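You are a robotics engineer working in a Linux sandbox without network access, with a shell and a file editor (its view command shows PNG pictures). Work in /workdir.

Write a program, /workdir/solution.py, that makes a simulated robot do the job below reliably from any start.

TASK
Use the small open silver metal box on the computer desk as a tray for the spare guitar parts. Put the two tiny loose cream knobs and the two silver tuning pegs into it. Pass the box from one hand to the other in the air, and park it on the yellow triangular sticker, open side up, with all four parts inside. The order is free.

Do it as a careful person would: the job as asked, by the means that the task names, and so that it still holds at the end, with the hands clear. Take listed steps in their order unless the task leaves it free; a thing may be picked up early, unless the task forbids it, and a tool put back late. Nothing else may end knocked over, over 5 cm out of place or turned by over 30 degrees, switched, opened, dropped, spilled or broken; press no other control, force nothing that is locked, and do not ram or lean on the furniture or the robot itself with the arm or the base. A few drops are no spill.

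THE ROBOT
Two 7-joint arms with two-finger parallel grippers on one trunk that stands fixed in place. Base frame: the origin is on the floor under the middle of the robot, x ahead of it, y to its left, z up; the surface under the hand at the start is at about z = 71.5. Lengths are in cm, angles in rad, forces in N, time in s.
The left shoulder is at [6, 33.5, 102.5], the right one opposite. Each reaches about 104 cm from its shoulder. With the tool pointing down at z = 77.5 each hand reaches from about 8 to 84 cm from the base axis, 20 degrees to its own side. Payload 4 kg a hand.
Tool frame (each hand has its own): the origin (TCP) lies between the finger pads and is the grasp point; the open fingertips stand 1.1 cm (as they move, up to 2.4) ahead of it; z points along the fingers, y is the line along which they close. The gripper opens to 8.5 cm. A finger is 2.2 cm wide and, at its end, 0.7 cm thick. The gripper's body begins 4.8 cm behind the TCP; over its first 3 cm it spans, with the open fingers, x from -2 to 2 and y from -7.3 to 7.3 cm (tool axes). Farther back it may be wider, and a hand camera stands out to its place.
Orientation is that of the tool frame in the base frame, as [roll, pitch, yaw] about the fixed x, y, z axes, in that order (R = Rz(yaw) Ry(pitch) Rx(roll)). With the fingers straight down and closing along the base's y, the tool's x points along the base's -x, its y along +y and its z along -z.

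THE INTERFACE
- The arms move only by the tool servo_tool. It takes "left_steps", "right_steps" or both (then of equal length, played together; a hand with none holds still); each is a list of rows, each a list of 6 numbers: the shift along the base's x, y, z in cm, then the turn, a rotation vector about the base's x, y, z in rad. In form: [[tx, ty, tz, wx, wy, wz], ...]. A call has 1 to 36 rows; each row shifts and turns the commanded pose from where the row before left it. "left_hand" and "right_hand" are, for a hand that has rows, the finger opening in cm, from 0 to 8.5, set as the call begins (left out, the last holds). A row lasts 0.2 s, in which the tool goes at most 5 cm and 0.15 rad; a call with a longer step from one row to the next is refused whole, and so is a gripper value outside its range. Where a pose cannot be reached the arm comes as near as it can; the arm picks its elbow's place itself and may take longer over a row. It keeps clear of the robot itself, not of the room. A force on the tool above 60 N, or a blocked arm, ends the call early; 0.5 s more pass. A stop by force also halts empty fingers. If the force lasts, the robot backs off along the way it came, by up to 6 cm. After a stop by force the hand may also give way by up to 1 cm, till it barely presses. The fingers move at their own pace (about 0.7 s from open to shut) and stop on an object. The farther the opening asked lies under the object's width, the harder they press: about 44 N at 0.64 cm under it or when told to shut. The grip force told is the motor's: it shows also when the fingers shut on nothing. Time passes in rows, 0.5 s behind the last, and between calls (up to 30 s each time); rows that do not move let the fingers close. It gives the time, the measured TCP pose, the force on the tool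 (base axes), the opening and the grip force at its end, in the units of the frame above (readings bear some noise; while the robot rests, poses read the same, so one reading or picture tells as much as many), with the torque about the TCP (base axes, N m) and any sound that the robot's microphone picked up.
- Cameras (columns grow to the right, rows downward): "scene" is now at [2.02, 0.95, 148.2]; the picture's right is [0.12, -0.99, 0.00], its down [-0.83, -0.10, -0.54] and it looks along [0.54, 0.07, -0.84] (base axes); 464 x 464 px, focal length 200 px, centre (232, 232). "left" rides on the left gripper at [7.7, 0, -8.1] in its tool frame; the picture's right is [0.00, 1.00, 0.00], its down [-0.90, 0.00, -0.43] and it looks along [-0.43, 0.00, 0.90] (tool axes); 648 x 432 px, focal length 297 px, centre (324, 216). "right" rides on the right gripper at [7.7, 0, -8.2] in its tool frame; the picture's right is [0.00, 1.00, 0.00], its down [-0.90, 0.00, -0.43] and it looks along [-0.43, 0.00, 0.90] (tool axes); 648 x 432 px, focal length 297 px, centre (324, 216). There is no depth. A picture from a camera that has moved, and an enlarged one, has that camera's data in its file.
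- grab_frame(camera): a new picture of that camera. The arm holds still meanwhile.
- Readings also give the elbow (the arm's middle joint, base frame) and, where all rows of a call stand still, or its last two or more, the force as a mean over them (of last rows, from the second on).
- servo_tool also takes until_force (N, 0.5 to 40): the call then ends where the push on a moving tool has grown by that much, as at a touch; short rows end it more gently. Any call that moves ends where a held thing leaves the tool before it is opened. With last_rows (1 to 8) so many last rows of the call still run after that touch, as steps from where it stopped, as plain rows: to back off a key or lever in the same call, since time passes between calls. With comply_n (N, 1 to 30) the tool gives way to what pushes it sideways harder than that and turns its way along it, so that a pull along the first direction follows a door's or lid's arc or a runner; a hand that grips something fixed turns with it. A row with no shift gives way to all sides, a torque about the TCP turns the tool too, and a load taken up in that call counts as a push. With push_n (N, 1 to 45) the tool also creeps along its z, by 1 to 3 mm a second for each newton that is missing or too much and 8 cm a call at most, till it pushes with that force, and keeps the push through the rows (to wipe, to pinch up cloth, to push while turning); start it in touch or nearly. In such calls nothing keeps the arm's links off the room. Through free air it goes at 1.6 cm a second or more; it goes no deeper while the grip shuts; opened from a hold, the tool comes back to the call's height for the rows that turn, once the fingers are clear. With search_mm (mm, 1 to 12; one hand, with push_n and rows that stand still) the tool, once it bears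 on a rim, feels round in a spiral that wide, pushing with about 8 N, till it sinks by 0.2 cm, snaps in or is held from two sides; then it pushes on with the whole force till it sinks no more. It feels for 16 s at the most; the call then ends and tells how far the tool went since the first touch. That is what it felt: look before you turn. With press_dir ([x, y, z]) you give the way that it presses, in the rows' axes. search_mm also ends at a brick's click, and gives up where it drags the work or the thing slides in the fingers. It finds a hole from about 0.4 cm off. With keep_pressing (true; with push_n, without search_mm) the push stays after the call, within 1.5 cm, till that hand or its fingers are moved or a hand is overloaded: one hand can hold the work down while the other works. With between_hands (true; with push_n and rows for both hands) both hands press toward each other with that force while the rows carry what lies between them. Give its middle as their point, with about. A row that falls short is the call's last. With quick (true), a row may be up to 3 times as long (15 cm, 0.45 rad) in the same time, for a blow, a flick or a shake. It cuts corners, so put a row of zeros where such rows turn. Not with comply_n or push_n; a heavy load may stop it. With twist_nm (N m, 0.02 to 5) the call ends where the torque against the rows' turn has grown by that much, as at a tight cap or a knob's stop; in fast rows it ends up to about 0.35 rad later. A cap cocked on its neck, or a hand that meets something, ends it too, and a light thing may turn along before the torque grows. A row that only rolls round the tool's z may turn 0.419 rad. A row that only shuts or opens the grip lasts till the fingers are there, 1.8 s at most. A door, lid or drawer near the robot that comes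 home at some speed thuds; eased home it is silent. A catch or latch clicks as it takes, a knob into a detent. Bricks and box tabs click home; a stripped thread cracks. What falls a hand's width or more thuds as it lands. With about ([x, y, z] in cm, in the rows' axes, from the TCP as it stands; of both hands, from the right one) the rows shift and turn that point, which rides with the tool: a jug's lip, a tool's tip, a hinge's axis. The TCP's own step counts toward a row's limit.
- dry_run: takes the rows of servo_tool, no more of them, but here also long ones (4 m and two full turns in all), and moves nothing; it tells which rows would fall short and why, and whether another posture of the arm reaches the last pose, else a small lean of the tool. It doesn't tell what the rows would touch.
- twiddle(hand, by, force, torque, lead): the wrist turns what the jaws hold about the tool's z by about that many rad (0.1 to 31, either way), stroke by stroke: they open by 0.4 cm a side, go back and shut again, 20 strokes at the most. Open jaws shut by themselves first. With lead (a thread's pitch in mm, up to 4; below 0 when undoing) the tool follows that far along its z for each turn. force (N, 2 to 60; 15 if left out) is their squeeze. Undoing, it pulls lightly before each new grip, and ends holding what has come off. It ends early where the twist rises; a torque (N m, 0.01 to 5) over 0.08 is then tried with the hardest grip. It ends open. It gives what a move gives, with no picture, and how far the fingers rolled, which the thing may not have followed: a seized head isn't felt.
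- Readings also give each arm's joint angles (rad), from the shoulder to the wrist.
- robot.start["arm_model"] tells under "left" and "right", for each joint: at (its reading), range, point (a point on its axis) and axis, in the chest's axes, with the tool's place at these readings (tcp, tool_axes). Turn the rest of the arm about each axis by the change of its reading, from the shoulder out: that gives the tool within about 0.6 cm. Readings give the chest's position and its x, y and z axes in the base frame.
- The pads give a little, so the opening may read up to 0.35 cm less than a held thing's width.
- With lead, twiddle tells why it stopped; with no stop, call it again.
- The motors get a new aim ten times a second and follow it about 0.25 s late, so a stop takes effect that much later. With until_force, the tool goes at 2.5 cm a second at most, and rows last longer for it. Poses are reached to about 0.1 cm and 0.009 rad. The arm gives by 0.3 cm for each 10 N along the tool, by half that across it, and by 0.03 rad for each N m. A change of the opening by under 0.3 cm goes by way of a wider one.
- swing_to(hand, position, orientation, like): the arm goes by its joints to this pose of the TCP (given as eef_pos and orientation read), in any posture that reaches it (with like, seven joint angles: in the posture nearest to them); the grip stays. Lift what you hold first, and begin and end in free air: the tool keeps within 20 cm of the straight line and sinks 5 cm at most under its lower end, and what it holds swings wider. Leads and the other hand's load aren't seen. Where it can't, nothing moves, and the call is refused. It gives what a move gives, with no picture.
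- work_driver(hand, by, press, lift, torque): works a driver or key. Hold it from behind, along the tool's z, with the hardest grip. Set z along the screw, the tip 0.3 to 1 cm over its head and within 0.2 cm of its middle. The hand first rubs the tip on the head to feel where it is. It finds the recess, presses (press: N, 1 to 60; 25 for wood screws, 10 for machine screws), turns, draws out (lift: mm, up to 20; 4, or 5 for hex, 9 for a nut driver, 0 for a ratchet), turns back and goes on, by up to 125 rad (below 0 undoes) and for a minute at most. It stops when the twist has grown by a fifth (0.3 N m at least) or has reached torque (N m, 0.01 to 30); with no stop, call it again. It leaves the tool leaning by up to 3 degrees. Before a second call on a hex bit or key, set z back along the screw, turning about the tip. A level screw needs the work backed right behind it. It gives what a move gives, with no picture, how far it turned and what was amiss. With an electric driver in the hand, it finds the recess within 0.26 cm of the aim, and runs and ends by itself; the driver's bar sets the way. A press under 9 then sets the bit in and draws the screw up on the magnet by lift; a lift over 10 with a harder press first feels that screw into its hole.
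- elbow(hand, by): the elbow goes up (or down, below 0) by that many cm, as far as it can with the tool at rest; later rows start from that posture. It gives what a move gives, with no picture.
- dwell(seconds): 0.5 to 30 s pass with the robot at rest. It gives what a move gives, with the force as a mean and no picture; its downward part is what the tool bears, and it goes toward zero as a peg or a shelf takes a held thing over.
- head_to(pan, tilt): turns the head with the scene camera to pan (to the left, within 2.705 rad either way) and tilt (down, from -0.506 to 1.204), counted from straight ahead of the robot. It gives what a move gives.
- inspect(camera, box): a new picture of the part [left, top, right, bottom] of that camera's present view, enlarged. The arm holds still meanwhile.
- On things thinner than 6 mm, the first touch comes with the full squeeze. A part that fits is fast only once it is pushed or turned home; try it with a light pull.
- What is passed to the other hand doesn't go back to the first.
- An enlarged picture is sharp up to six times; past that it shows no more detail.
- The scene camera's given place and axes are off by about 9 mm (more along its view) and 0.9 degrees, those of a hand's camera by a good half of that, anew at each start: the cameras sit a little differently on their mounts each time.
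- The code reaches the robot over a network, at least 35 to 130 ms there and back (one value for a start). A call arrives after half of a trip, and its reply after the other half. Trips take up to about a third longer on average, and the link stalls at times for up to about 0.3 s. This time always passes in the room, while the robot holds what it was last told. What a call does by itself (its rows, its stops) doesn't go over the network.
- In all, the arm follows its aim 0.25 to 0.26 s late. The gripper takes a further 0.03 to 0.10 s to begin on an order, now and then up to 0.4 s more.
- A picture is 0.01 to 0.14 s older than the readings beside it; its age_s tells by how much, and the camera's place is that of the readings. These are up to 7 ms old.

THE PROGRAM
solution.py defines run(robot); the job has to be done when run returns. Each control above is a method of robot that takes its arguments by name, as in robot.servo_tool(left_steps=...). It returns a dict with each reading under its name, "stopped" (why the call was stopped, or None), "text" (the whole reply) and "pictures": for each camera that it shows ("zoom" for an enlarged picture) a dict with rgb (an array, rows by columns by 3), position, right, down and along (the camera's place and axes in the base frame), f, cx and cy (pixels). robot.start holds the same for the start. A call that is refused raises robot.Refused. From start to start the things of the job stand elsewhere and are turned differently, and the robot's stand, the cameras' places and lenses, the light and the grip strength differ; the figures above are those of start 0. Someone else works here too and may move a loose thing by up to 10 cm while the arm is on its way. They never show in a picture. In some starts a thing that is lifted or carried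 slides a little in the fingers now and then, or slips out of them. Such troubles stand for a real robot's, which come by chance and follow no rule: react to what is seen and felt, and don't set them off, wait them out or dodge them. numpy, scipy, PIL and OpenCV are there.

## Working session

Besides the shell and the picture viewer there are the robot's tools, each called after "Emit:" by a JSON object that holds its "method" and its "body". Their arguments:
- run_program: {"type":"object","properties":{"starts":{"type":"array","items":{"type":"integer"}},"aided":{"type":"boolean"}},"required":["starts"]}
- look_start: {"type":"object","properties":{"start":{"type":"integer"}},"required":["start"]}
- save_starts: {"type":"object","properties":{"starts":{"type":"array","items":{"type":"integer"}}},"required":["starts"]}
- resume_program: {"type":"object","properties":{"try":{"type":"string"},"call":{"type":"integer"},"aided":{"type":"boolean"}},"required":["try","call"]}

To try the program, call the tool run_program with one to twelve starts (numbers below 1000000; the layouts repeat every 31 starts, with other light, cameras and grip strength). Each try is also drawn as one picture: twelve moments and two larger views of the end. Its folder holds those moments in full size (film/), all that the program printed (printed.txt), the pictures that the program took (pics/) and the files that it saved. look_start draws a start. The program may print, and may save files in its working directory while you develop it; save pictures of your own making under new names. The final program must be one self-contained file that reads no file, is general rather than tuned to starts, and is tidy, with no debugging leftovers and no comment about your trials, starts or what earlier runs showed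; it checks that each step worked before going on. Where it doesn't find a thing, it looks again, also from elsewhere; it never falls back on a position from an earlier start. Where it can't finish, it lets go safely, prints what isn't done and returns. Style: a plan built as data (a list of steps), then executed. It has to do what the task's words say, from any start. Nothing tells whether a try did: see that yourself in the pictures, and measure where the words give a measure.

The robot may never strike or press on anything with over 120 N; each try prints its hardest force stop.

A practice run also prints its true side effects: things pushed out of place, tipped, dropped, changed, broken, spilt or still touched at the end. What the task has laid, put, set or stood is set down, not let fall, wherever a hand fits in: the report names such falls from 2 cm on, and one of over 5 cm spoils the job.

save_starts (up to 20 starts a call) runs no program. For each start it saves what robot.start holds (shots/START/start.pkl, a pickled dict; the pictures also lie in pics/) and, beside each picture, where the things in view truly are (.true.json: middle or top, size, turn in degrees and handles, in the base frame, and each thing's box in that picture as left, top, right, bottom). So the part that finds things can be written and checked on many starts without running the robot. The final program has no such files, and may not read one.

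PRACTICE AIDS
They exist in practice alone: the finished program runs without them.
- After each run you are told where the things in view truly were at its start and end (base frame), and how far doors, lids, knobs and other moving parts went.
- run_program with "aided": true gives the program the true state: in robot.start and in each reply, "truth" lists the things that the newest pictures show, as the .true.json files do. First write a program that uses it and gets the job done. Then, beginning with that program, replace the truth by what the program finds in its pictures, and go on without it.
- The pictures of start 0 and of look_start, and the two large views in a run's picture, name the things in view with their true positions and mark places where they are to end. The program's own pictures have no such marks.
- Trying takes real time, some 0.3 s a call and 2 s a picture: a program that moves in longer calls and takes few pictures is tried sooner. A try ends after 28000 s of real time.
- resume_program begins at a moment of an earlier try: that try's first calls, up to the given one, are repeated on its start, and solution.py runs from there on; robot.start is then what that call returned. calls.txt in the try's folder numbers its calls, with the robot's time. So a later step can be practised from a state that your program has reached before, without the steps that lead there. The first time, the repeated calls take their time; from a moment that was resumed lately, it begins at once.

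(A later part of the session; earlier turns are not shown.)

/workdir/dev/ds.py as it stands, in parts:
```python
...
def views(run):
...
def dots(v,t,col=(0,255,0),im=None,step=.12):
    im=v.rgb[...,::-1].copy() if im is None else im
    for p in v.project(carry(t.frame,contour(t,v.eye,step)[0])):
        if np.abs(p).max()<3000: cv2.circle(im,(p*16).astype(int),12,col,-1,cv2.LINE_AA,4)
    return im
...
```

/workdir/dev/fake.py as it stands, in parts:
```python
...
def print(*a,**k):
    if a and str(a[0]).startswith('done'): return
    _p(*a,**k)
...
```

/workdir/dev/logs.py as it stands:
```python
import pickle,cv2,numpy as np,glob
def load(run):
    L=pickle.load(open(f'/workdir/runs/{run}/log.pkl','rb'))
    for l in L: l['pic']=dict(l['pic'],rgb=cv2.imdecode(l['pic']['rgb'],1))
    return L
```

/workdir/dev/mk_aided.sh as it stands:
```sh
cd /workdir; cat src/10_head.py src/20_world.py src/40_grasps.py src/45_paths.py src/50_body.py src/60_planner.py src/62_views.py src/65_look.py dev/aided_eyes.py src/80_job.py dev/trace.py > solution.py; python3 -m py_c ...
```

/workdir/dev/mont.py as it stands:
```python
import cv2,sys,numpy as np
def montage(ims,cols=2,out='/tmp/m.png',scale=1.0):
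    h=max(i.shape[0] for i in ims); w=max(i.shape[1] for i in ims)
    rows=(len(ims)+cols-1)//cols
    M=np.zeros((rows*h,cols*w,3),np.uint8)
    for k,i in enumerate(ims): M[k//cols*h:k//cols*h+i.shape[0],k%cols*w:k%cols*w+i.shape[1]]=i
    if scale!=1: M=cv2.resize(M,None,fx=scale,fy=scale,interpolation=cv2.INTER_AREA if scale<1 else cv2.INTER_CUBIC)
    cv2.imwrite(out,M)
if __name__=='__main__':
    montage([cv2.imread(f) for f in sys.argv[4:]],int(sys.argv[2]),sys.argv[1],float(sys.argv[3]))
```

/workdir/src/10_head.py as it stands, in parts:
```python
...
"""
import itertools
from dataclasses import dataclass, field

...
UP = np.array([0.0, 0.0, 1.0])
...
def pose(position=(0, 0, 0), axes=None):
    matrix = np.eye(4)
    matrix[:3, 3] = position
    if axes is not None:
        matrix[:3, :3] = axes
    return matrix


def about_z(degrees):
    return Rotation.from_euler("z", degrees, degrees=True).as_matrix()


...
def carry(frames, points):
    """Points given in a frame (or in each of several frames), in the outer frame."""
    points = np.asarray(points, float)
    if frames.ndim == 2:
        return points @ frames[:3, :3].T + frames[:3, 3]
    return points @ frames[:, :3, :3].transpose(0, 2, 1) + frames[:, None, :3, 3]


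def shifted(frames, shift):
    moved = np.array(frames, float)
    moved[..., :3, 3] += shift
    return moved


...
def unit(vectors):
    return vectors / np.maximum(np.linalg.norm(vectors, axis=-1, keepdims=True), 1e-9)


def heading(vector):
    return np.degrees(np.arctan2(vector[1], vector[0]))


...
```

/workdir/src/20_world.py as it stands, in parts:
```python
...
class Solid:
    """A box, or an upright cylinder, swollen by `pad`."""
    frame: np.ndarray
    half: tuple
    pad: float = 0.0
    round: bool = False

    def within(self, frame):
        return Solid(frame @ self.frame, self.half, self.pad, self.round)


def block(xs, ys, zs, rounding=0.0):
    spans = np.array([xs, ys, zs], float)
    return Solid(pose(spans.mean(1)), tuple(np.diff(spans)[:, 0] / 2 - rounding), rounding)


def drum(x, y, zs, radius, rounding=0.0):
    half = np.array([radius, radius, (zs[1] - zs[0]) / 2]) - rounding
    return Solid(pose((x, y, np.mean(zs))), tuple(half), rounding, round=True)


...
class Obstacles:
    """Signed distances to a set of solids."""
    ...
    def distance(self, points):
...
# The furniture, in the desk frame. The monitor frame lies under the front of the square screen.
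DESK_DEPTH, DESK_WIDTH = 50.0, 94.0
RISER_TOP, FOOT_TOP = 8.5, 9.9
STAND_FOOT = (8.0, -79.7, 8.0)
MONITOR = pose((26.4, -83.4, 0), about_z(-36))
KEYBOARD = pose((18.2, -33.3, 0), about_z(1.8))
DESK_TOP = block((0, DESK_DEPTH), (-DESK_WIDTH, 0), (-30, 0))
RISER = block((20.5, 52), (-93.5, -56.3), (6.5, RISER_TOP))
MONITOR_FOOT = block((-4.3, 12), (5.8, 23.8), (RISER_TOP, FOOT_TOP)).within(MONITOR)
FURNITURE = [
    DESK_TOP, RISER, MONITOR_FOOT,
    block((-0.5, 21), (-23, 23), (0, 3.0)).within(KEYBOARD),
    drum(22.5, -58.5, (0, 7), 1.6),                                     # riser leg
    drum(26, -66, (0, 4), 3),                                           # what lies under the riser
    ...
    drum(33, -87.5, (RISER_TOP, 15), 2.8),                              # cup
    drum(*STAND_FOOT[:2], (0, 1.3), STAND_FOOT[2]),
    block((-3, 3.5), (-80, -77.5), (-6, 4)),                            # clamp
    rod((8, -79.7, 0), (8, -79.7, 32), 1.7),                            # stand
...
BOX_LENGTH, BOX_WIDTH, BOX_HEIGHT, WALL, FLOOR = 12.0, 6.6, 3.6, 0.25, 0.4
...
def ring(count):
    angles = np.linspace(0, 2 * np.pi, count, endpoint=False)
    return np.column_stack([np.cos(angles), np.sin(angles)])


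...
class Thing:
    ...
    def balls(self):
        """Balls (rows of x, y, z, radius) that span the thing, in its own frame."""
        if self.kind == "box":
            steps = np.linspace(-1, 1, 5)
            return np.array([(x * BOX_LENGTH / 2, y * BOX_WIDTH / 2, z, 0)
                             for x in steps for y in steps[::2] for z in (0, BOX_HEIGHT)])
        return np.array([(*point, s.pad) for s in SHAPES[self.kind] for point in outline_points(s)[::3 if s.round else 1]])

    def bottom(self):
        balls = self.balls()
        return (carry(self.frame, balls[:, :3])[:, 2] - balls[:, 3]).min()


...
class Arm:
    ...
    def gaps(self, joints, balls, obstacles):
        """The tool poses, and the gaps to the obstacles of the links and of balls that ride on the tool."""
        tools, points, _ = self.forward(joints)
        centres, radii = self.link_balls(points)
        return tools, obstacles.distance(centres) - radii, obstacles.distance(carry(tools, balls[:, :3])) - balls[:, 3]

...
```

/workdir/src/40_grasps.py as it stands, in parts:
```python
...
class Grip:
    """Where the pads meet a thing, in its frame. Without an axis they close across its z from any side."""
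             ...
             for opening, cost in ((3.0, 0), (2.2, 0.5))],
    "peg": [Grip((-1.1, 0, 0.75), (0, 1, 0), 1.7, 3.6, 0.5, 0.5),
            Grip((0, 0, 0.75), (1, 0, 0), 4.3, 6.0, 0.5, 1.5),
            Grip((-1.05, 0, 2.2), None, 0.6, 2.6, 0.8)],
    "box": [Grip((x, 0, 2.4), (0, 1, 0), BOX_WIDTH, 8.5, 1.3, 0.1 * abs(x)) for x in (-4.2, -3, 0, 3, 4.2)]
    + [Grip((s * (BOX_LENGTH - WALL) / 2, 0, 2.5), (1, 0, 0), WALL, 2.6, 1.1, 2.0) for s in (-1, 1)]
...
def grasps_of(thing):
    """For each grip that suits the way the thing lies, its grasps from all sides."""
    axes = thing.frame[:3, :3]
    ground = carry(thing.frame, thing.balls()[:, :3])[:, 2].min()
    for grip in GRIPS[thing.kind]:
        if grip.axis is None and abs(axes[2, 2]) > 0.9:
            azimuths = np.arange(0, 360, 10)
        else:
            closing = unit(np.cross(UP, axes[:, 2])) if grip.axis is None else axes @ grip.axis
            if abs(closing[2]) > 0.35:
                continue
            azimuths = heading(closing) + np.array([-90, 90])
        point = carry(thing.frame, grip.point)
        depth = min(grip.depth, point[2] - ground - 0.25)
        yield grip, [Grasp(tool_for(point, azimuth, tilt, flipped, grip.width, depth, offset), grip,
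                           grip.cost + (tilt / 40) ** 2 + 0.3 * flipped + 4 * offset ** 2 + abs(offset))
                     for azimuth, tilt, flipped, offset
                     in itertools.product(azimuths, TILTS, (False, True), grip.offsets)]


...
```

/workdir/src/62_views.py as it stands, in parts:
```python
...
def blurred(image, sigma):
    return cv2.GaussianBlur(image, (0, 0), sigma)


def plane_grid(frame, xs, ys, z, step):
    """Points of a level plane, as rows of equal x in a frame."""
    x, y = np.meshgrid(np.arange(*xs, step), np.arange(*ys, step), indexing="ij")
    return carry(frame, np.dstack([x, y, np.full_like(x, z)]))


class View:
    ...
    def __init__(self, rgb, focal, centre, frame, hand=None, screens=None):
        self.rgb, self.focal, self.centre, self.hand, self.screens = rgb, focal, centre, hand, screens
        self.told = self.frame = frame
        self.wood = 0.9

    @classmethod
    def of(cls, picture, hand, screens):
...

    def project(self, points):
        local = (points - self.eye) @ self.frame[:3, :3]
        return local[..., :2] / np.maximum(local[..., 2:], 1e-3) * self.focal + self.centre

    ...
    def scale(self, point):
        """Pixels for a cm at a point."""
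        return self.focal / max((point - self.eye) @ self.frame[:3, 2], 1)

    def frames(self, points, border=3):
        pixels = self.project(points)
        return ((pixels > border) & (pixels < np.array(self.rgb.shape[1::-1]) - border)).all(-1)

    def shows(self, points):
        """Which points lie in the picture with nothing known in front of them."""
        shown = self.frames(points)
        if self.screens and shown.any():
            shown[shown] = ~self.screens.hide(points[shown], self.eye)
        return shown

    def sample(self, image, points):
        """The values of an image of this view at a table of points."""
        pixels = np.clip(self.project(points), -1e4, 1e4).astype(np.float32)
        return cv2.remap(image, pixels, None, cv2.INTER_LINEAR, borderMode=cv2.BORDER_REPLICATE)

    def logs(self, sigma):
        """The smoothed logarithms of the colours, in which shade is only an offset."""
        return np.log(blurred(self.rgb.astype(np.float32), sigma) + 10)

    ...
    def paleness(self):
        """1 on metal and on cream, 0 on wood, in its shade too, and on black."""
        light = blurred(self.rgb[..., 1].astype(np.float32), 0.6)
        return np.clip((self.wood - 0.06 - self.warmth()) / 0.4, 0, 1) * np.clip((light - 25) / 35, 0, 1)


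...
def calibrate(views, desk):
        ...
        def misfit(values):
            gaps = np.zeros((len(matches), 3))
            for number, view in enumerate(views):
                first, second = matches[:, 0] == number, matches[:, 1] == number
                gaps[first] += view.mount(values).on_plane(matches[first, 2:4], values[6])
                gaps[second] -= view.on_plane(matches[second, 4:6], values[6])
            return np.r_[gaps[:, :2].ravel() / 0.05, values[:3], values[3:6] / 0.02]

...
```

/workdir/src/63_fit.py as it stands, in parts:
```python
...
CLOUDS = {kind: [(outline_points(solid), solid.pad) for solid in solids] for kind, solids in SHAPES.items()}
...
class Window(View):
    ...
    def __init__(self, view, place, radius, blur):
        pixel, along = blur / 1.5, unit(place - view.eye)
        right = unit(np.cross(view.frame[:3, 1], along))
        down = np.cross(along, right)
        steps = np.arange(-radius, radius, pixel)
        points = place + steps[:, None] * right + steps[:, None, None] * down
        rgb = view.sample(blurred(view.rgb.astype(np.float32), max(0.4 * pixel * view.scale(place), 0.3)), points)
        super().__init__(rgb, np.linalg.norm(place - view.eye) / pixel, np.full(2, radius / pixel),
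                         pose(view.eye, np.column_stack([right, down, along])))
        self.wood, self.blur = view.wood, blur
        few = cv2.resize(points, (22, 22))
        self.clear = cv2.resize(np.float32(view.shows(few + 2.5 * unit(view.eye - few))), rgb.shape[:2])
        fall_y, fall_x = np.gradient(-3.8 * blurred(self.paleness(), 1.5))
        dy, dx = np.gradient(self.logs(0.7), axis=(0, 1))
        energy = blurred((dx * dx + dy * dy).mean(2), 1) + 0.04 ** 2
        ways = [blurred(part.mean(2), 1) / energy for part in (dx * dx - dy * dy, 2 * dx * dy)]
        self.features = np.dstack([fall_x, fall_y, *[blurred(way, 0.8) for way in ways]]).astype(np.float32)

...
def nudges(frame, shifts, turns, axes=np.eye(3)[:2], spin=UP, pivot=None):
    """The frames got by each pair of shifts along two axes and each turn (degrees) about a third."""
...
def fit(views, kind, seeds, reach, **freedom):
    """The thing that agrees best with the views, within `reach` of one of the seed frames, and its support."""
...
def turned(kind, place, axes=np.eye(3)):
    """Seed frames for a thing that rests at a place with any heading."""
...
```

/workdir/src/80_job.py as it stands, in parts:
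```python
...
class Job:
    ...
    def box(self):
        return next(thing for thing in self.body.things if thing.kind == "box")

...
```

View /tmp/m1.png

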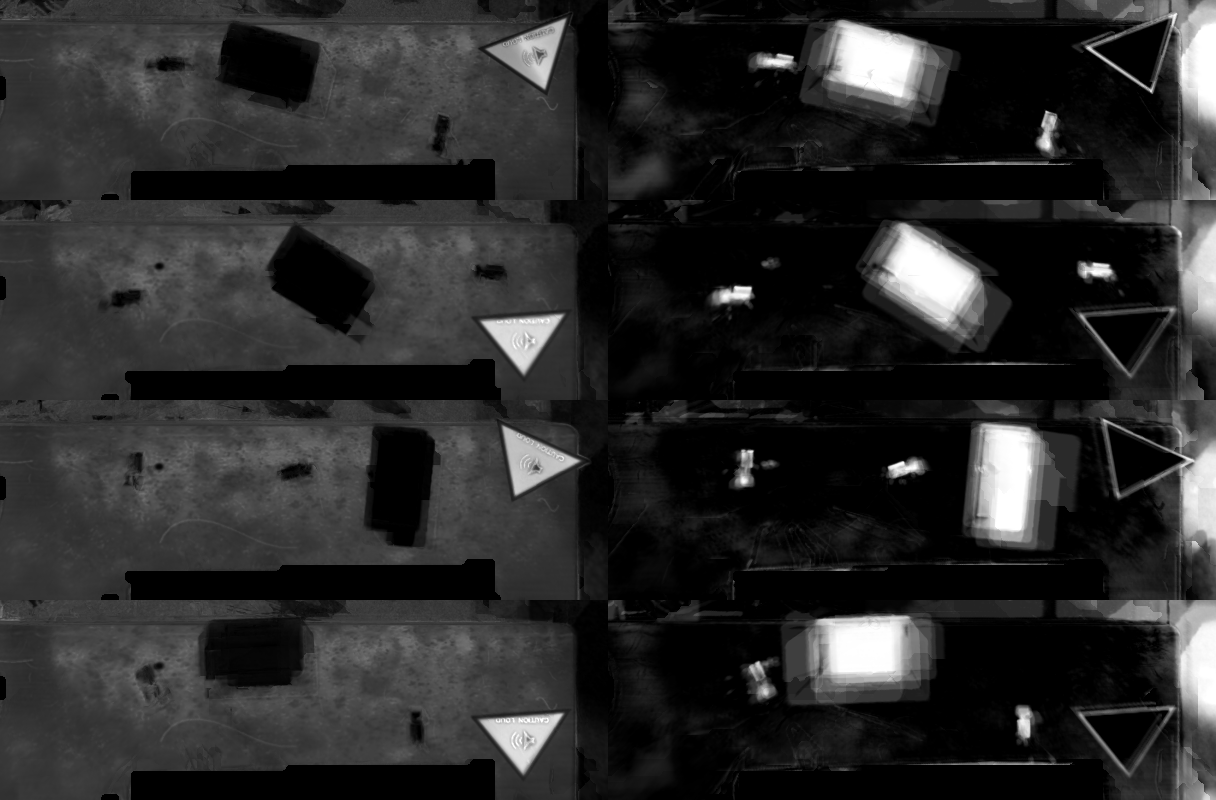

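```bash
cd /workdir; python3 - <<'EOF'
import re
def sub(f,a,b,n=1):
    s=open(f).read(); assert s.count(a)>=1,(f,a); open(f,'w').write(s.replace(a,b) if n==0 else s.replace(a,b,n))
sub('src/10_head.py','import itertools\n','import copy\nimport itertools\n')
w='src/20_world.py'
sub(w,'''KEYBOARD = pose((18.2, -33.3, 0), about_z(1.8))
''','')
sub(w,'''FURNITURE = [
    DESK_TOP, RISER, MONITOR_FOOT,
    block((-0.5, 21), (-23, 23), (0, 3.0)).within(KEYBOARD),
''','''KEYBOARD = block((-0.7, 21), (-23, 23), (0, 3.0)).within(pose((18.2, -33.3, 0), about_z(1.8)))
SUPPORTS = [DESK_TOP, drum(*STAND_FOOT[:2], (0, 1.3), STAND_FOOT[2]), KEYBOARD, RISER, MONITOR_FOOT]
FURNITURE = SUPPORTS + [
''')
sub(w,'''    drum(*STAND_FOOT[:2], (0, 1.3), STAND_FOOT[2]),
    block((-3''','''    block((-3''')
sub(w,'''DESK_DEPTH, DESK_WIDTH = 50.0, 94.0''','''DESK_DEPTH, DESK_WIDTH, DESK_HEIGHT = 50.0, 94.0, 71.5''')
sub(w,'''    frame: np.ndarray

    @property
    def place(self):''','''    frame: np.ndarray
    views: list = field(default_factory=list)       # the pictures that show it where it now is

    @property
    def place(self):''')
v='src/62_views.py'
sub(v,'''        self.wood = 0.9
''','''        self.wood = 0.9
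        self.mask = np.ones(rgb.shape[:2], np.float32)
''')
sub(v,'''    def project(self, points):''','''    def without(self, things):
        """This view with things that are known already masked out."""
        view = copy.copy(self)
        view.mask = self.mask.copy()
        for thing in things:
            for cloud, radius in CLOUDS[thing.kind]:
                if self.frames(carry(thing.frame, cloud), -2000).all():
                    hull = cv2.convexHull(np.int32(self.project(carry(thing.frame, cloud))))
                    cv2.fillConvexPoly(view.mask, hull, 0)
                    cv2.polylines(view.mask, [hull], True, 0, int(2 * (radius + 0.15) * self.scale(thing.place)) + 1)
        return view

    def project(self, points):''')
sub(v,'''            return np.r_[gaps[:, :2].ravel() / 0.05, values[:3], values[3:6] / 0.02]''',
'''            height = np.full(len(matches) // 2, (values[6] - desk[2, 3]) / 0.1)
            return np.r_[gaps[:, :2].ravel() / 0.05, height, values[:3], values[3:6] / 0.02]''')
sub('src/63_fit.py','''rgb.shape[:2])
        fall_y''','''rgb.shape[:2])
        self.clear *= view.sample(view.mask, points)
        fall_y''')
sub('src/40_grasps.py','''    ground = carry(thing.frame, thing.balls()[:, :3])[:, 2].min()
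''','''    ground = thing.bottom()
''')
sub('src/40_grasps.py','''    "peg": [Grip((-1.1, 0, 0.75), (0, 1, 0), 1.7, 3.6, 0.5, 0.5),
            Grip((0, 0, 0.75), (1, 0, 0), 4.3, 6.0, 0.5, 1.5),
            Grip((-1.05, 0, 2.2), None, 0.6, 2.6, 0.8)],
''','''    "peg": [Grip((-1.0, 0, 2.45), None, 0.6, 2.6, 0.55),            # post
            Grip((-1.1, 0, 0.7), (0, 1, 0), 1.6, 3.6, 0.45, 1.0),   # body
            Grip((1.55, 0, 0.87), (0, 1, 0), 1.75, 3.6, 0.6, 1.2),  # button
            Grip((1.55, 0, 0.87), (0, 0, 1), 1.75, 3.6, 0.6, 1.2),
            Grip((0, 0, 0.75), (1, 0, 0), 4.3, 6.0, 0.5, 2.0)],     # both ends
''')
EOF
cat > src/64_find.py <<'EOF'
# ---------------------------------------------------------------- finding the desk, the sticker and pale things

def straight_edge(a, b, z=0.0):
    """Points along an edge of the furniture and the way to its brighter side, which is on the left."""
    a, b = np.array([*a, z], float), np.array([*b, z], float)
    points = np.linspace(a, b, int(np.linalg.norm(b - a)))
    return np.stack([points, np.tile(np.cross(UP, unit(b - a)), (len(points), 1))], 1)


def round_edge(x, y, radius, z):
    ways = np.column_stack([ring(60), np.zeros(60)])
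    return np.stack([(x, y, z) + radius * ways, ways], 1)


DESK_EDGES = np.concatenate([
    straight_edge((-0.2, -2), (-0.2, 2 - DESK_WIDTH)), straight_edge((35, 0), (2, 0)),
    straight_edge((2, -DESK_WIDTH), (18, -DESK_WIDTH)), round_edge(*STAND_FOOT[:2], STAND_FOOT[2] + 0.1, 0.6),
    straight_edge((18.3, -55), (16.8, -12), 0.6), straight_edge((19, -10.7), (31, -10.4), 0.6),     # keyboard
    straight_edge((32, -56.3), (22, -56.3), RISER_TOP)])
DESK_MIDDLE = (8, -45, 0)
WIDE_SEARCH = (30, 1.0, [0])        # reach, step, turns in degrees
ROUGH_SEARCH = (3.5, 0.5, np.arange(-4, 4.1))
FINE_SEARCH = (0.7, 0.1, np.arange(-0.8, 0.81, 0.2))


def locate_desk(views, desk, reach, step, turns):
    """The desk frame near the given one with the clearest steps in brightness at its edges, and their mean."""
    desks = nudges(desk, np.arange(-reach, reach + 1e-6, step), turns, pivot=carry(desk, DESK_MIDDLE))
    points, ways = DESK_EDGES.transpose(1, 0, 2)
    spread, total, count = max(step, 0.2), 0, 1
    for view in views:
        light = view.logs(max(0.5 * spread * view.scale(carry(desk, DESK_MIDDLE)), 0.4))[..., 0]
        shown = view.shows(carry(desk, points + 1.5 * ways + UP)) if view.screens else view.frames(carry(desks, points))
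        bright, dark = (view.sample(light, carry(desks, points + side * spread * ways)) for side in (1, -1))
        total += (np.tanh((bright - dark) / 0.6) * shown).sum(1)
        count += shown.sum(-1)
    return desks[total.argmax()], total.max() / np.max(count)


def mosaic(views, images, grid):
    """The mean of the views' images on a grid of points, with near views counting more; NaN where none shows."""
    total = weight = 0
    for view, image in zip(views, images):
        shown = np.kron(view.shows(grid[1::3, 1::3]), np.ones((3, 3)))
        share = cv2.resize(shown, grid.shape[1::-1]) * view.sample(view.mask, grid) * view.frames(grid)
        share /= np.linalg.norm(grid - view.eye, axis=-1)
        total, weight = total + share * view.sample(image, grid), weight + share
    return np.where(weight > 0, total / np.maximum(weight, 1e-9), np.nan)


def locate_sticker(views, desk):
    """The middle of the yellow triangle, or None."""
    step = 0.15
    grid = plane_grid(desk, (-3, 36), (-DESK_WIDTH, 3), 0.1, step)
    yellow = mosaic(views, [view.logs(0.7) @ np.float32((0, 1, -1)) for view in views], grid)
    blobs, _ = cv2.findContours(np.uint8(yellow > np.nanmedian(yellow) + 0.45), cv2.RETR_EXTERNAL, cv2.CHAIN_APPROX_NONE)
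    for blob in sorted(blobs, key=cv2.contourArea, reverse=True)[:5]:
        area, corners = cv2.minEnclosingTriangle(np.float32(blob))
        if 25 < area * step ** 2 < 70 and cv2.contourArea(blob) > 0.6 * area:
            column, row = corners.mean(0)[0]
            return grid[0, 0] + step * desk[:3, :2] @ (row, column)
    return None


def ground(points):
    """The points (desk frame) set onto the highest surface over them on which a thing can lie."""
    points = np.array(points, float) * (1, 1, 0)
    for solid in SUPPORTS:
        on_top = points * (1, 1, 0) + (solid.frame[2, 3] + solid.half[2]) * UP
        over = Obstacles([solid]).distance(on_top) < 0.01
        points[over] = on_top[over]
    return points


SPOT_STEP = 0.25
GROUND = ground(plane_grid(pose(), (0, 42), (-DESK_WIDTH, 0), 0, SPOT_STEP))
FREE_GROUND = Obstacles(FURNITURE).distance(GROUND + 0.8 * UP) > 0.45
FREE_GROUND &= (GROUND[..., 0] < 29) | (GROUND[..., 2] > 5)         # the keyboard's back is cream too


def pale_spots(views, desk, kind):
    """Places on the furniture where something pale of about a kind's size lies, the palest first."""
    blur, height, least = {"box": (2.2, 2.0, 0.5), "peg": (0.7, 0.8, 0.17), "knob": (0.45, 1.0, 0.2)}[kind]
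    grid = carry(desk, GROUND)
    pale = mosaic(views, [view.paleness() for view in views], grid + height * UP)
    pale = blurred(np.nan_to_num(pale) * (FREE_GROUND | (kind == "box") & (GROUND[..., 2] == 0)), blur / SPOT_STEP)
    peaks = (pale == ndimage.maximum_filter(pale, int(4 * blur / SPOT_STEP))) & (pale > least)
    return grid[peaks][np.argsort(-pale[peaks])]


EOF
cd dev; cat > t21.py <<'EOF'
exec(open('ds.py').read())
for r in sys.argv[1:]:
    A=views(r); V=[v for v in A if v.tag in('up','survey')]; D=V[0].desk; L=lambda p:carry(np.linalg.inv(D),p)
    t=time.process_time(); d=shifted(D,(1.1,-.7,0))
    for S in(ROUGH_SEARCH,FINE_SEARCH): d,sc=locate_desk(V,d,*S)
    print(r,[(carry(d,p)-carry(D,p))[:2] for p in[(8,-8,0),(8,-80,0)]],f'{sc:.2f} {time.process_time()-t:.1f}s')
    st=[t for v in V for t in v.truth if t['name']=='triangle sticker'][0]; t=time.process_time()
    print(' sticker',locate_sticker(V,D)-(np.array([*st['centre'][:2],71.5])-1.5*about_z(st['yaw'])[:,1]),f'{time.process_time()-t:.1f}s')
    TT=[t for v in V for t in v.things]; known=[]
    for kind,W in(('box',V),('peg',V),('knob',[v for v in A if v.tag in('riser','riserzoom')][:2])):
        if kind=='knob': TT=[t for v in W for t in v.things]
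        for rep in range(1 if kind=='box' else 3):
            t=time.process_time(); M=[v.without(known) for v in W]; res=[]
            for p in pale_spots(M,D,kind)[:6]:
                th,sc=fit(M,kind,turned(kind,p),2 if kind=='box' else 1); res.append((sc,th,p))
            res.sort(key=lambda x:-x[0])
            def err(th):
                return min([np.linalg.norm(x.place-th.place) for x in TT if x.kind==kind])
            print(' ',kind,' | '.join(f'{L(th.place).round(0)} {sc:.2f}'+(f' err{err(th):.2f}' if err(th)<2 else '') for sc,th,p in res[:4]),f'n{len(res)} {time.process_time()-t:.1f}s')
            if res and rep<2: known.append(res[0][1])
EOF
export OMP_NUM_THREADS=1; rm ../runs/006*/cal.pkl; (python3 t21.py 006_start1 006_start2 > /tmp/a.txt 2>&1 &  python3 t21.py 006_start3 006_start5 > /tmp/b.txt 2>&1; wait); cat /tmp/a.txt /tmp/b.txt
```

```text
006_start1 {'left': (array([ 0.28, -0.  ,  0.14, -0.  ,  0.01, -0.01]), np.float64(71.5056826643204)), 'right': (array([-0.03,  0.21, -0.08,  0.01, -0.  ,  0.  ]), np.float64(71.49421917254243))}
006_start1 [array([-0.07, -0.  ]), array([-0.32,  0.  ])] 0.63 4.2s
 sticker [0.22 0.16 0.1 ] 2.0s
  box [  4. -38.   0.] 1.18 err0.04 | [35. -3.  0.] 0.30 | [  2. -91.   0.] 0.22 | [  9. -94.   0.] 0.16 n4 6.0s
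  peg [  4. -51.   0.] 0.51 err0.07 | [ 29. -76.  10.] 0.37 | [ 29. -12.   3.] 0.24 | [ 25. -62.   8.] 0.21 n6 8.4s
  peg [ 29. -76.  10.] 0.37 | [ 29. -12.   3.] 0.24 | [ 25. -62.   8.] 0.21 | [ 1. -1.  0.] 0.18 n6 7.5s
  peg [ 29. -12.   3.] 0.24 | [ 25. -62.   8.] 0.21 | [ 1. -1.  0.] 0.18 | [ 3. -2.  0.] 0.17 n6 7.8s
  knob [ 30. -74.  10.] 1.23 err0.13 | [ 24. -62.   8.] 0.42 | [ 17. -94.   0.] 0.33 | [ 21. -94.   0.] 0.15 n6 0.7s
  knob [ 24. -62.   8.] 0.42 | [ 17. -94.   0.] 0.33 | [ 27. -60.   8.] 0.32 | [ 21. -94.   0.] 0.15 n6 0.6s
  knob [ 24. -63.   8.] 0.42 | [ 17. -94.   0.] 0.33 | [ 27. -60.   8.] 0.32 | [ 21. -94.   0.] 0.15 n6 0.7s
006_start2 {'left': (array([-0.41,  0.25, -0.22,  0.  ,  0.  , -0.01]), np.float64(71.50670785097789)), 'right': (array([-0.01,  0.65,  1.77,  0.  , -0.01,  0.  ]), np.float64(71.50337577878153))}
006_start2 [array([ 0.03, -0.  ]), array([-0.22,  0.  ])] 0.61 3.1s
 sticker [0.33 0.04 0.1 ] 2.0s
  box [  6. -32.   0.] 1.08 err0.06 | [  9. -97.   0.] 0.30 | [36. -7.  0.] 0.26 n3 6.3s
  peg [  9. -56.   0.] 0.51 err0.07 | [  6. -11.   0.] 0.47 err0.11 | [ 30. -76.  10.] 0.35 | [ 23. -95.   0.] 0.25 n6 8.6s
  peg [  6. -11.   0.] 0.47 err0.11 | [ 30. -76.  10.] 0.35 | [ 23. -95.   0.] 0.25 | [ 13. -95.   0.] 0.19 n6 7.2s
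  peg [ 30. -76.  10.] 0.35 | [ 23. -95.   0.] 0.25 | [ 13. -95.   0.] 0.19 | [ 25. -61.   8.] 0.16 n6 6.4s
  knob [ 30. -74.  10.] 1.25 err0.08 | [ 30. -76.  10.] 1.15 err0.07 | [ 24. -62.   8.] 0.55 | [ 17. -95.   0.] 0.38 n6 0.9s
  knob [ 30. -76.  10.] 1.16 err0.05 | [ 24. -62.   8.] 0.55 | [ 17. -95.   0.] 0.38 | [ 27. -60.   8.] 0.37 n6 0.9s
  knob [ 24. -62.   8.] 0.55 | [ 17. -95.   0.] 0.38 | [ 41. -58.   8.] 0.37 | [ 27. -60.   8.] 0.37 n6 0.8s
006_start3 {'left': (array([-0.47, -0.18, -0.59, -0.  ,  0.  , -0.  ]), np.float64(71.51086876180958)), 'right': (array([ 0.01, -0.5 ,  0.24,  0.  , -0.  , -0.  ]), np.float64(71.49853897988834))}
006_start3 [array([0., 0.]), array([0., 0.])] 0.63 4.4s
 sticker [ 0.34 -0.01  0.1 ] 2.0s
  box [  6. -23.   0.] 1.26 err0.07 | [36. -7.  0.] 0.40 | [ 11. -96.   0.] 0.24 n3 6.1s
  peg [  5. -35.   0.] 0.56 err0.10 | [  5. -55.   0.] 0.48 err0.13 | [ 30. -76.  10.] 0.48 | [ 11. -96.   0.] 0.25 n6 10.8s
  peg [  5. -55.   0.] 0.48 err0.13 | [ 30. -76.  10.] 0.48 | [  5. -96.   0.] 0.30 | [ 11. -96.   0.] 0.25 n6 8.4s
  peg [ 30. -76.  10.] 0.48 | [  5. -96.   0.] 0.30 | [ 11. -96.   0.] 0.25 | [ 26. -62.   8.] 0.19 n6 7.3s
  knob [ 30. -74.  10.] 1.30 err0.09 | [ 30. -76.  10.] 1.24 err0.09 | [ 24. -62.   8.] 0.48 | [ 17. -95.   0.] 0.38 n6 0.7s
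  knob [ 30. -76.  10.] 1.23 err0.09 | [ 24. -62.   8.] 0.48 | [ 17. -95.   0.] 0.38 | [ 31. -87.   8.] 0.28 n6 0.8s
  knob [ 24. -62.   8.] 0.48 | [ 42. -58.   8.] 0.42 | [ 17. -95.   0.] 0.38 | [ 31. -87.   8.] 0.28 n6 0.8s
006_start5 {'left': (array([ 0.26, -0.64, -0.05, -0.01,  0.01, -0.  ]), np.float64(71.50369898656146)), 'right': (array([-0.63, -0.16,  0.11, -0.01, -0.  , -0.  ]), np.float64(71.50633179503548))}
006_start5 [array([-0.1, -0.1]), array([-0.1, -0.1])] 0.58 3.2s
 sticker [ 0.2  -0.08  0.1 ] 1.7s
  box [  3. -40.   0.] 1.24 err0.09 | [ 10. -96.   0.] 0.38 | [35. -3.  0.] 0.18 n3 6.1s
  peg [ 30. -76.  10.] 0.30 | [ 16. -96.   0.] 0.22 | [ 29. -12.   3.] 0.22 | [ 12. -95.   0.] 0.21 n6 6.5s
  peg [ 12. -20.   0.] 0.45 err0.12 | [  7. -96.   0.] 0.28 | [ 16. -96.   0.] 0.22 | [ 29. -12.   3.] 0.22 n6 7.9s
  peg [  7. -96.   0.] 0.28 | [ 16. -96.   0.] 0.22 | [ 29. -12.   3.] 0.22 | [ 12. -95.   0.] 0.21 n6 7.2s
  knob [ 24. -62.   8.] 0.52 | [ 27. -60.   8.] 0.33 | [ 16. -95.   0.] 0.33 | [ 11. -92.   0.] 0.14 n6 0.7s
  knob [ 24. -63.   8.] 0.45 | [ 27. -60.   8.] 0.33 | [ 16. -95.   0.] 0.33 | [ 11. -92.   0.] 0.14 n6 0.6s
  knob [ 27. -60.   8.] 0.33 | [ 16. -95.   0.] 0.33 | [ 11. -92.   0.] 0.14 | [ 13. -92.   0.] 0.14 n6 0.6s
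```

```bash
cd /workdir/dev; cat > t22.py <<'EOF'
exec(open('ds.py').read())
I=[]
for r in['006_start1','006_start2','006_start5']:
    A=views(r); W=[v for v in A if v.tag in('riser','riserzoom')][:2]; v=W[1]; D=v.desk
    I+=[v.rgb[...,::-1],cv2.cvtColor((255*v.paleness()).astype(np.uint8),8)]
    print(carry(np.linalg.inv(D),v.eye),v.wood,[carry(np.linalg.inv(D),p) for p in pale_spots(W,D,'knob')])
montage(I,2,'/tmp/m1.png',.8)
EOF
export OMP_NUM_THREADS=1; python3 t22.py
```

```text
[ 16.72 -65.86  27.04] 0.868120551109314 [array([ 17.75, -94.  ,   0.  ]), array([ 24.25, -62.75,   8.5 ]), array([ 20.5, -94. ,   0. ]), array([ 29.25, -75.75,   9.9 ]), array([ 29.5, -74. ,   9.9]), array([ 10.5, -91.5,   0. ]), array([  9.  , -84.75,   1.3 ]), array([ 26.75, -59.75,   8.5 ]), array([ 12.75, -91.5 ,   0.  ]), array([ 13.  , -89.75,   0.  ]), array([ 23.5 , -78.75,   8.5 ]), array([ 30.5, -85. ,   8.5]), array([ 41.75, -58.  ,   8.5 ]), array([ 16.75, -87.75,   0.  ]), array([ 39.5, -58.5,   8.5]), array([ 19.5, -68.5,   0. ])]
[ 18.   -66.75  25.96] 0.8828181028366089 [array([ 18.25, -94.  ,   0.  ]), array([ 24.25, -63.  ,   8.5 ]), array([ 29.25, -75.75,   9.9 ]), array([ 29.75, -74.25,   9.9 ]), array([ 27. , -60. ,   8.5]), array([ 23.5, -79. ,   8.5]), array([ 30.25, -85.5 ,   8.5 ]), array([ 41.75, -58.25,   8.5 ]), array([ 40. , -58.5,   8.5]), array([ 11.5, -84. ,   1.3]), array([ 11., -90.,   0.]), array([ 13.25, -90.  ,   0.  ]), array([ 13.  , -91.75,   0.  ]), array([ 29.  , -56.75,   8.5 ]), array([ 27.75, -56.75,   8.5 ]), array([ 14.75, -91.75,   0.  ])]
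[ 16.21 -66.47  26.63] 0.869945764541626 [array([ 17.25, -94.  ,   0.  ]), array([ 24.25, -62.75,   8.5 ]), array([ 20., -94.,   0.]), array([ 29.25, -75.75,   9.9 ]), array([ 29.75, -74.25,   9.9 ]), array([ 26.5, -60. ,   8.5]), array([ 10.5, -91.5,   0. ]), array([ 12.75, -91.75,   0.  ]), array([ 12.75, -90.75,   0.  ]), array([ 14.25, -91.75,   0.  ]), array([ 16.75, -87.  ,   0.  ]), array([  9.5 , -84.75,   1.3 ]), array([ 23.25, -78.75,   8.5 ]), array([ 41.75, -58.  ,   8.5 ]), array([ 29.75, -86.25,   8.5 ]), array([ 40. , -58.5,   8.5]), array([ 19.5 , -68.25,   0.  ])]
```

View /tmp/m1.png

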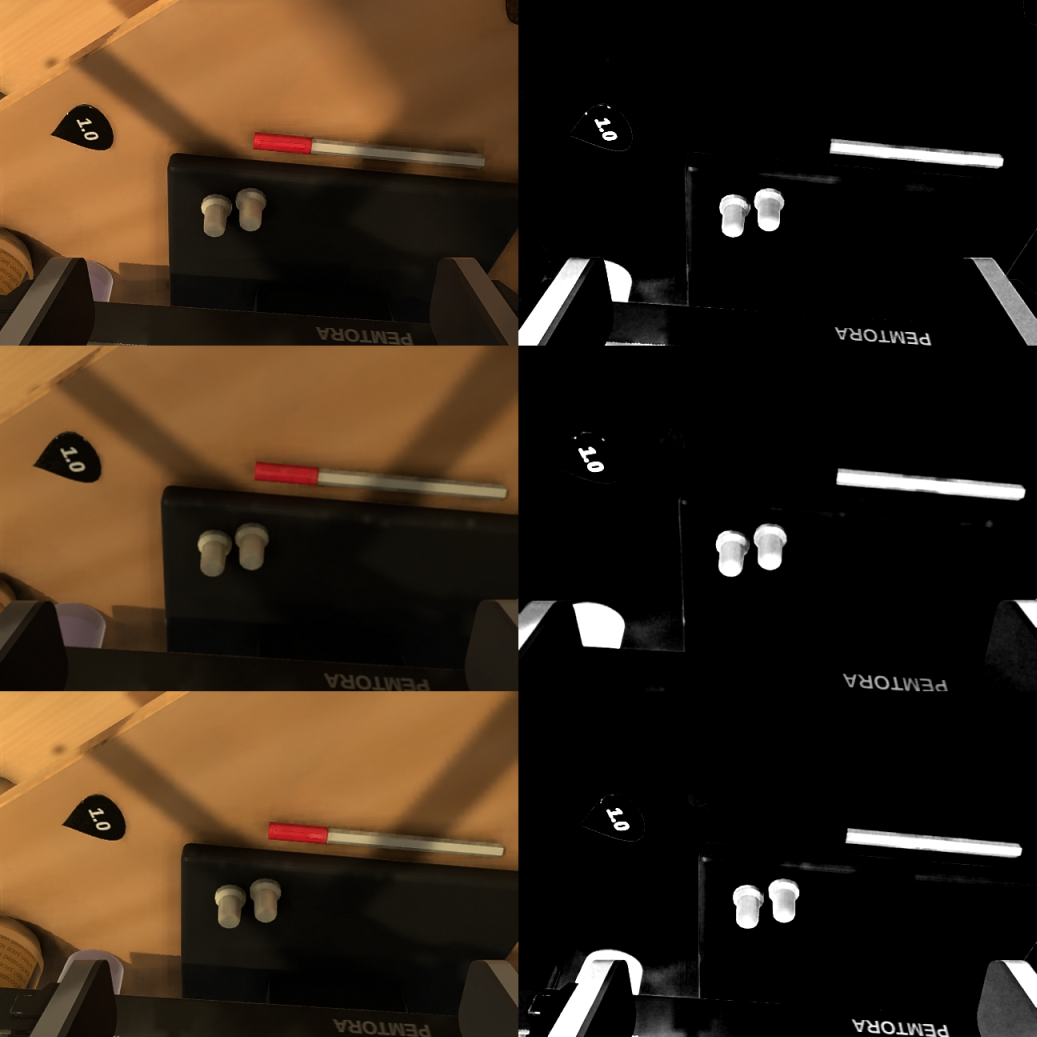

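```bash
cd /workdir/dev; cat > t23.py <<'EOF'
exec(open('ds.py').read())
I=[]
for r in['006_start2','006_start3','006_start5']:
    A=views(r); W=[v for v in A if v.tag=='finalzoom']; TT=W[0].things; box=[t for t in TT if t.kind=='box'][0]; parts=[t for t in TT if t is not box]
    ims=[v.rgb[...,::-1].copy() for v in W]
    for p in parts:
        M=[v.without([q for q in parts if q is not p]) for v in W]
        th,sc=fit(M,p.kind,turned(p.kind,carry(p.frame,(0,0,0))),1.0)
        print(r,p.kind,p.tilt,carry(np.linalg.inv(box.frame),p.place),f'{sc:.2f} err {np.linalg.norm(th.place-p.place):.2f} {heading((np.linalg.inv(p.frame)@th.frame)[:3,0]):.0f}')
        ims=[dots(v,th,im=im) for v,im in zip(W,ims)]
    M=[v.without(parts) for v in W]
    for kind in('knob','peg'):
        print('   rivals',kind,[round(fit(M,kind,turned(kind,carry(box.frame,(x,0,FLOOR))),1.6)[1],2) for x in(-3.3,0,3.3)])
    I+=ims
montage(I,2,'/tmp/m1.png',.85)
EOF
export OMP_NUM_THREADS=1; python3 t23.py
```

```text
006_start2 knob 0 [-3.88  0.03  0.4 ] 0.13 err 1.88 -34
006_start2 knob 0 [-1.42 -0.11  0.4 ] 0.50 err 0.14 6
006_start2 peg 0 [ 2.7  -0.67  0.4 ] 0.50 err 0.02 -1
006_start2 peg 96 [2.42 0.14 0.  ] 0.25 err 1.09 95
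   rivals knob [np.float64(0.0), np.float64(0.0), np.float64(0.22)]
   rivals peg [np.float64(0.14), np.float64(0.21), np.float64(0.24)]
006_start3 knob 0 [3.89 0.14 0.4 ] 0.12 err 1.23 -40
006_start3 knob 0 [1.43 0.08 0.4 ] 0.35 err 0.09 10
006_start3 peg 0 [-1.88  0.13  0.4 ] 0.48 err 0.13 -7
006_start3 peg 52 [-4.38 -0.07  0.3 ] 0.47 err 0.26 -1
   rivals knob [np.float64(0.65), np.float64(0.14), np.float64(0.01)]
   rivals peg [np.float64(0.53), np.float64(0.18), np.float64(0.21)]
006_start5 knob 0 [-3.97 -0.09  0.4 ] 0.47 err 0.07 -48
006_start5 knob 0 [-1.58 -0.01  0.4 ] 0.56 err 0.19 -2
006_start5 peg 54 [ 3.41 -1.03  0.3 ] 0.27 err 0.27 -2
006_start5 peg 0 [ 0.48 -0.16  0.4 ] 0.68 err 0.10 -0
   rivals knob [np.float64(0.11), np.float64(0.38), np.float64(0.18)]
   rivals peg [np.float64(0.2), np.float64(0.18), np.float64(0.27)]
```

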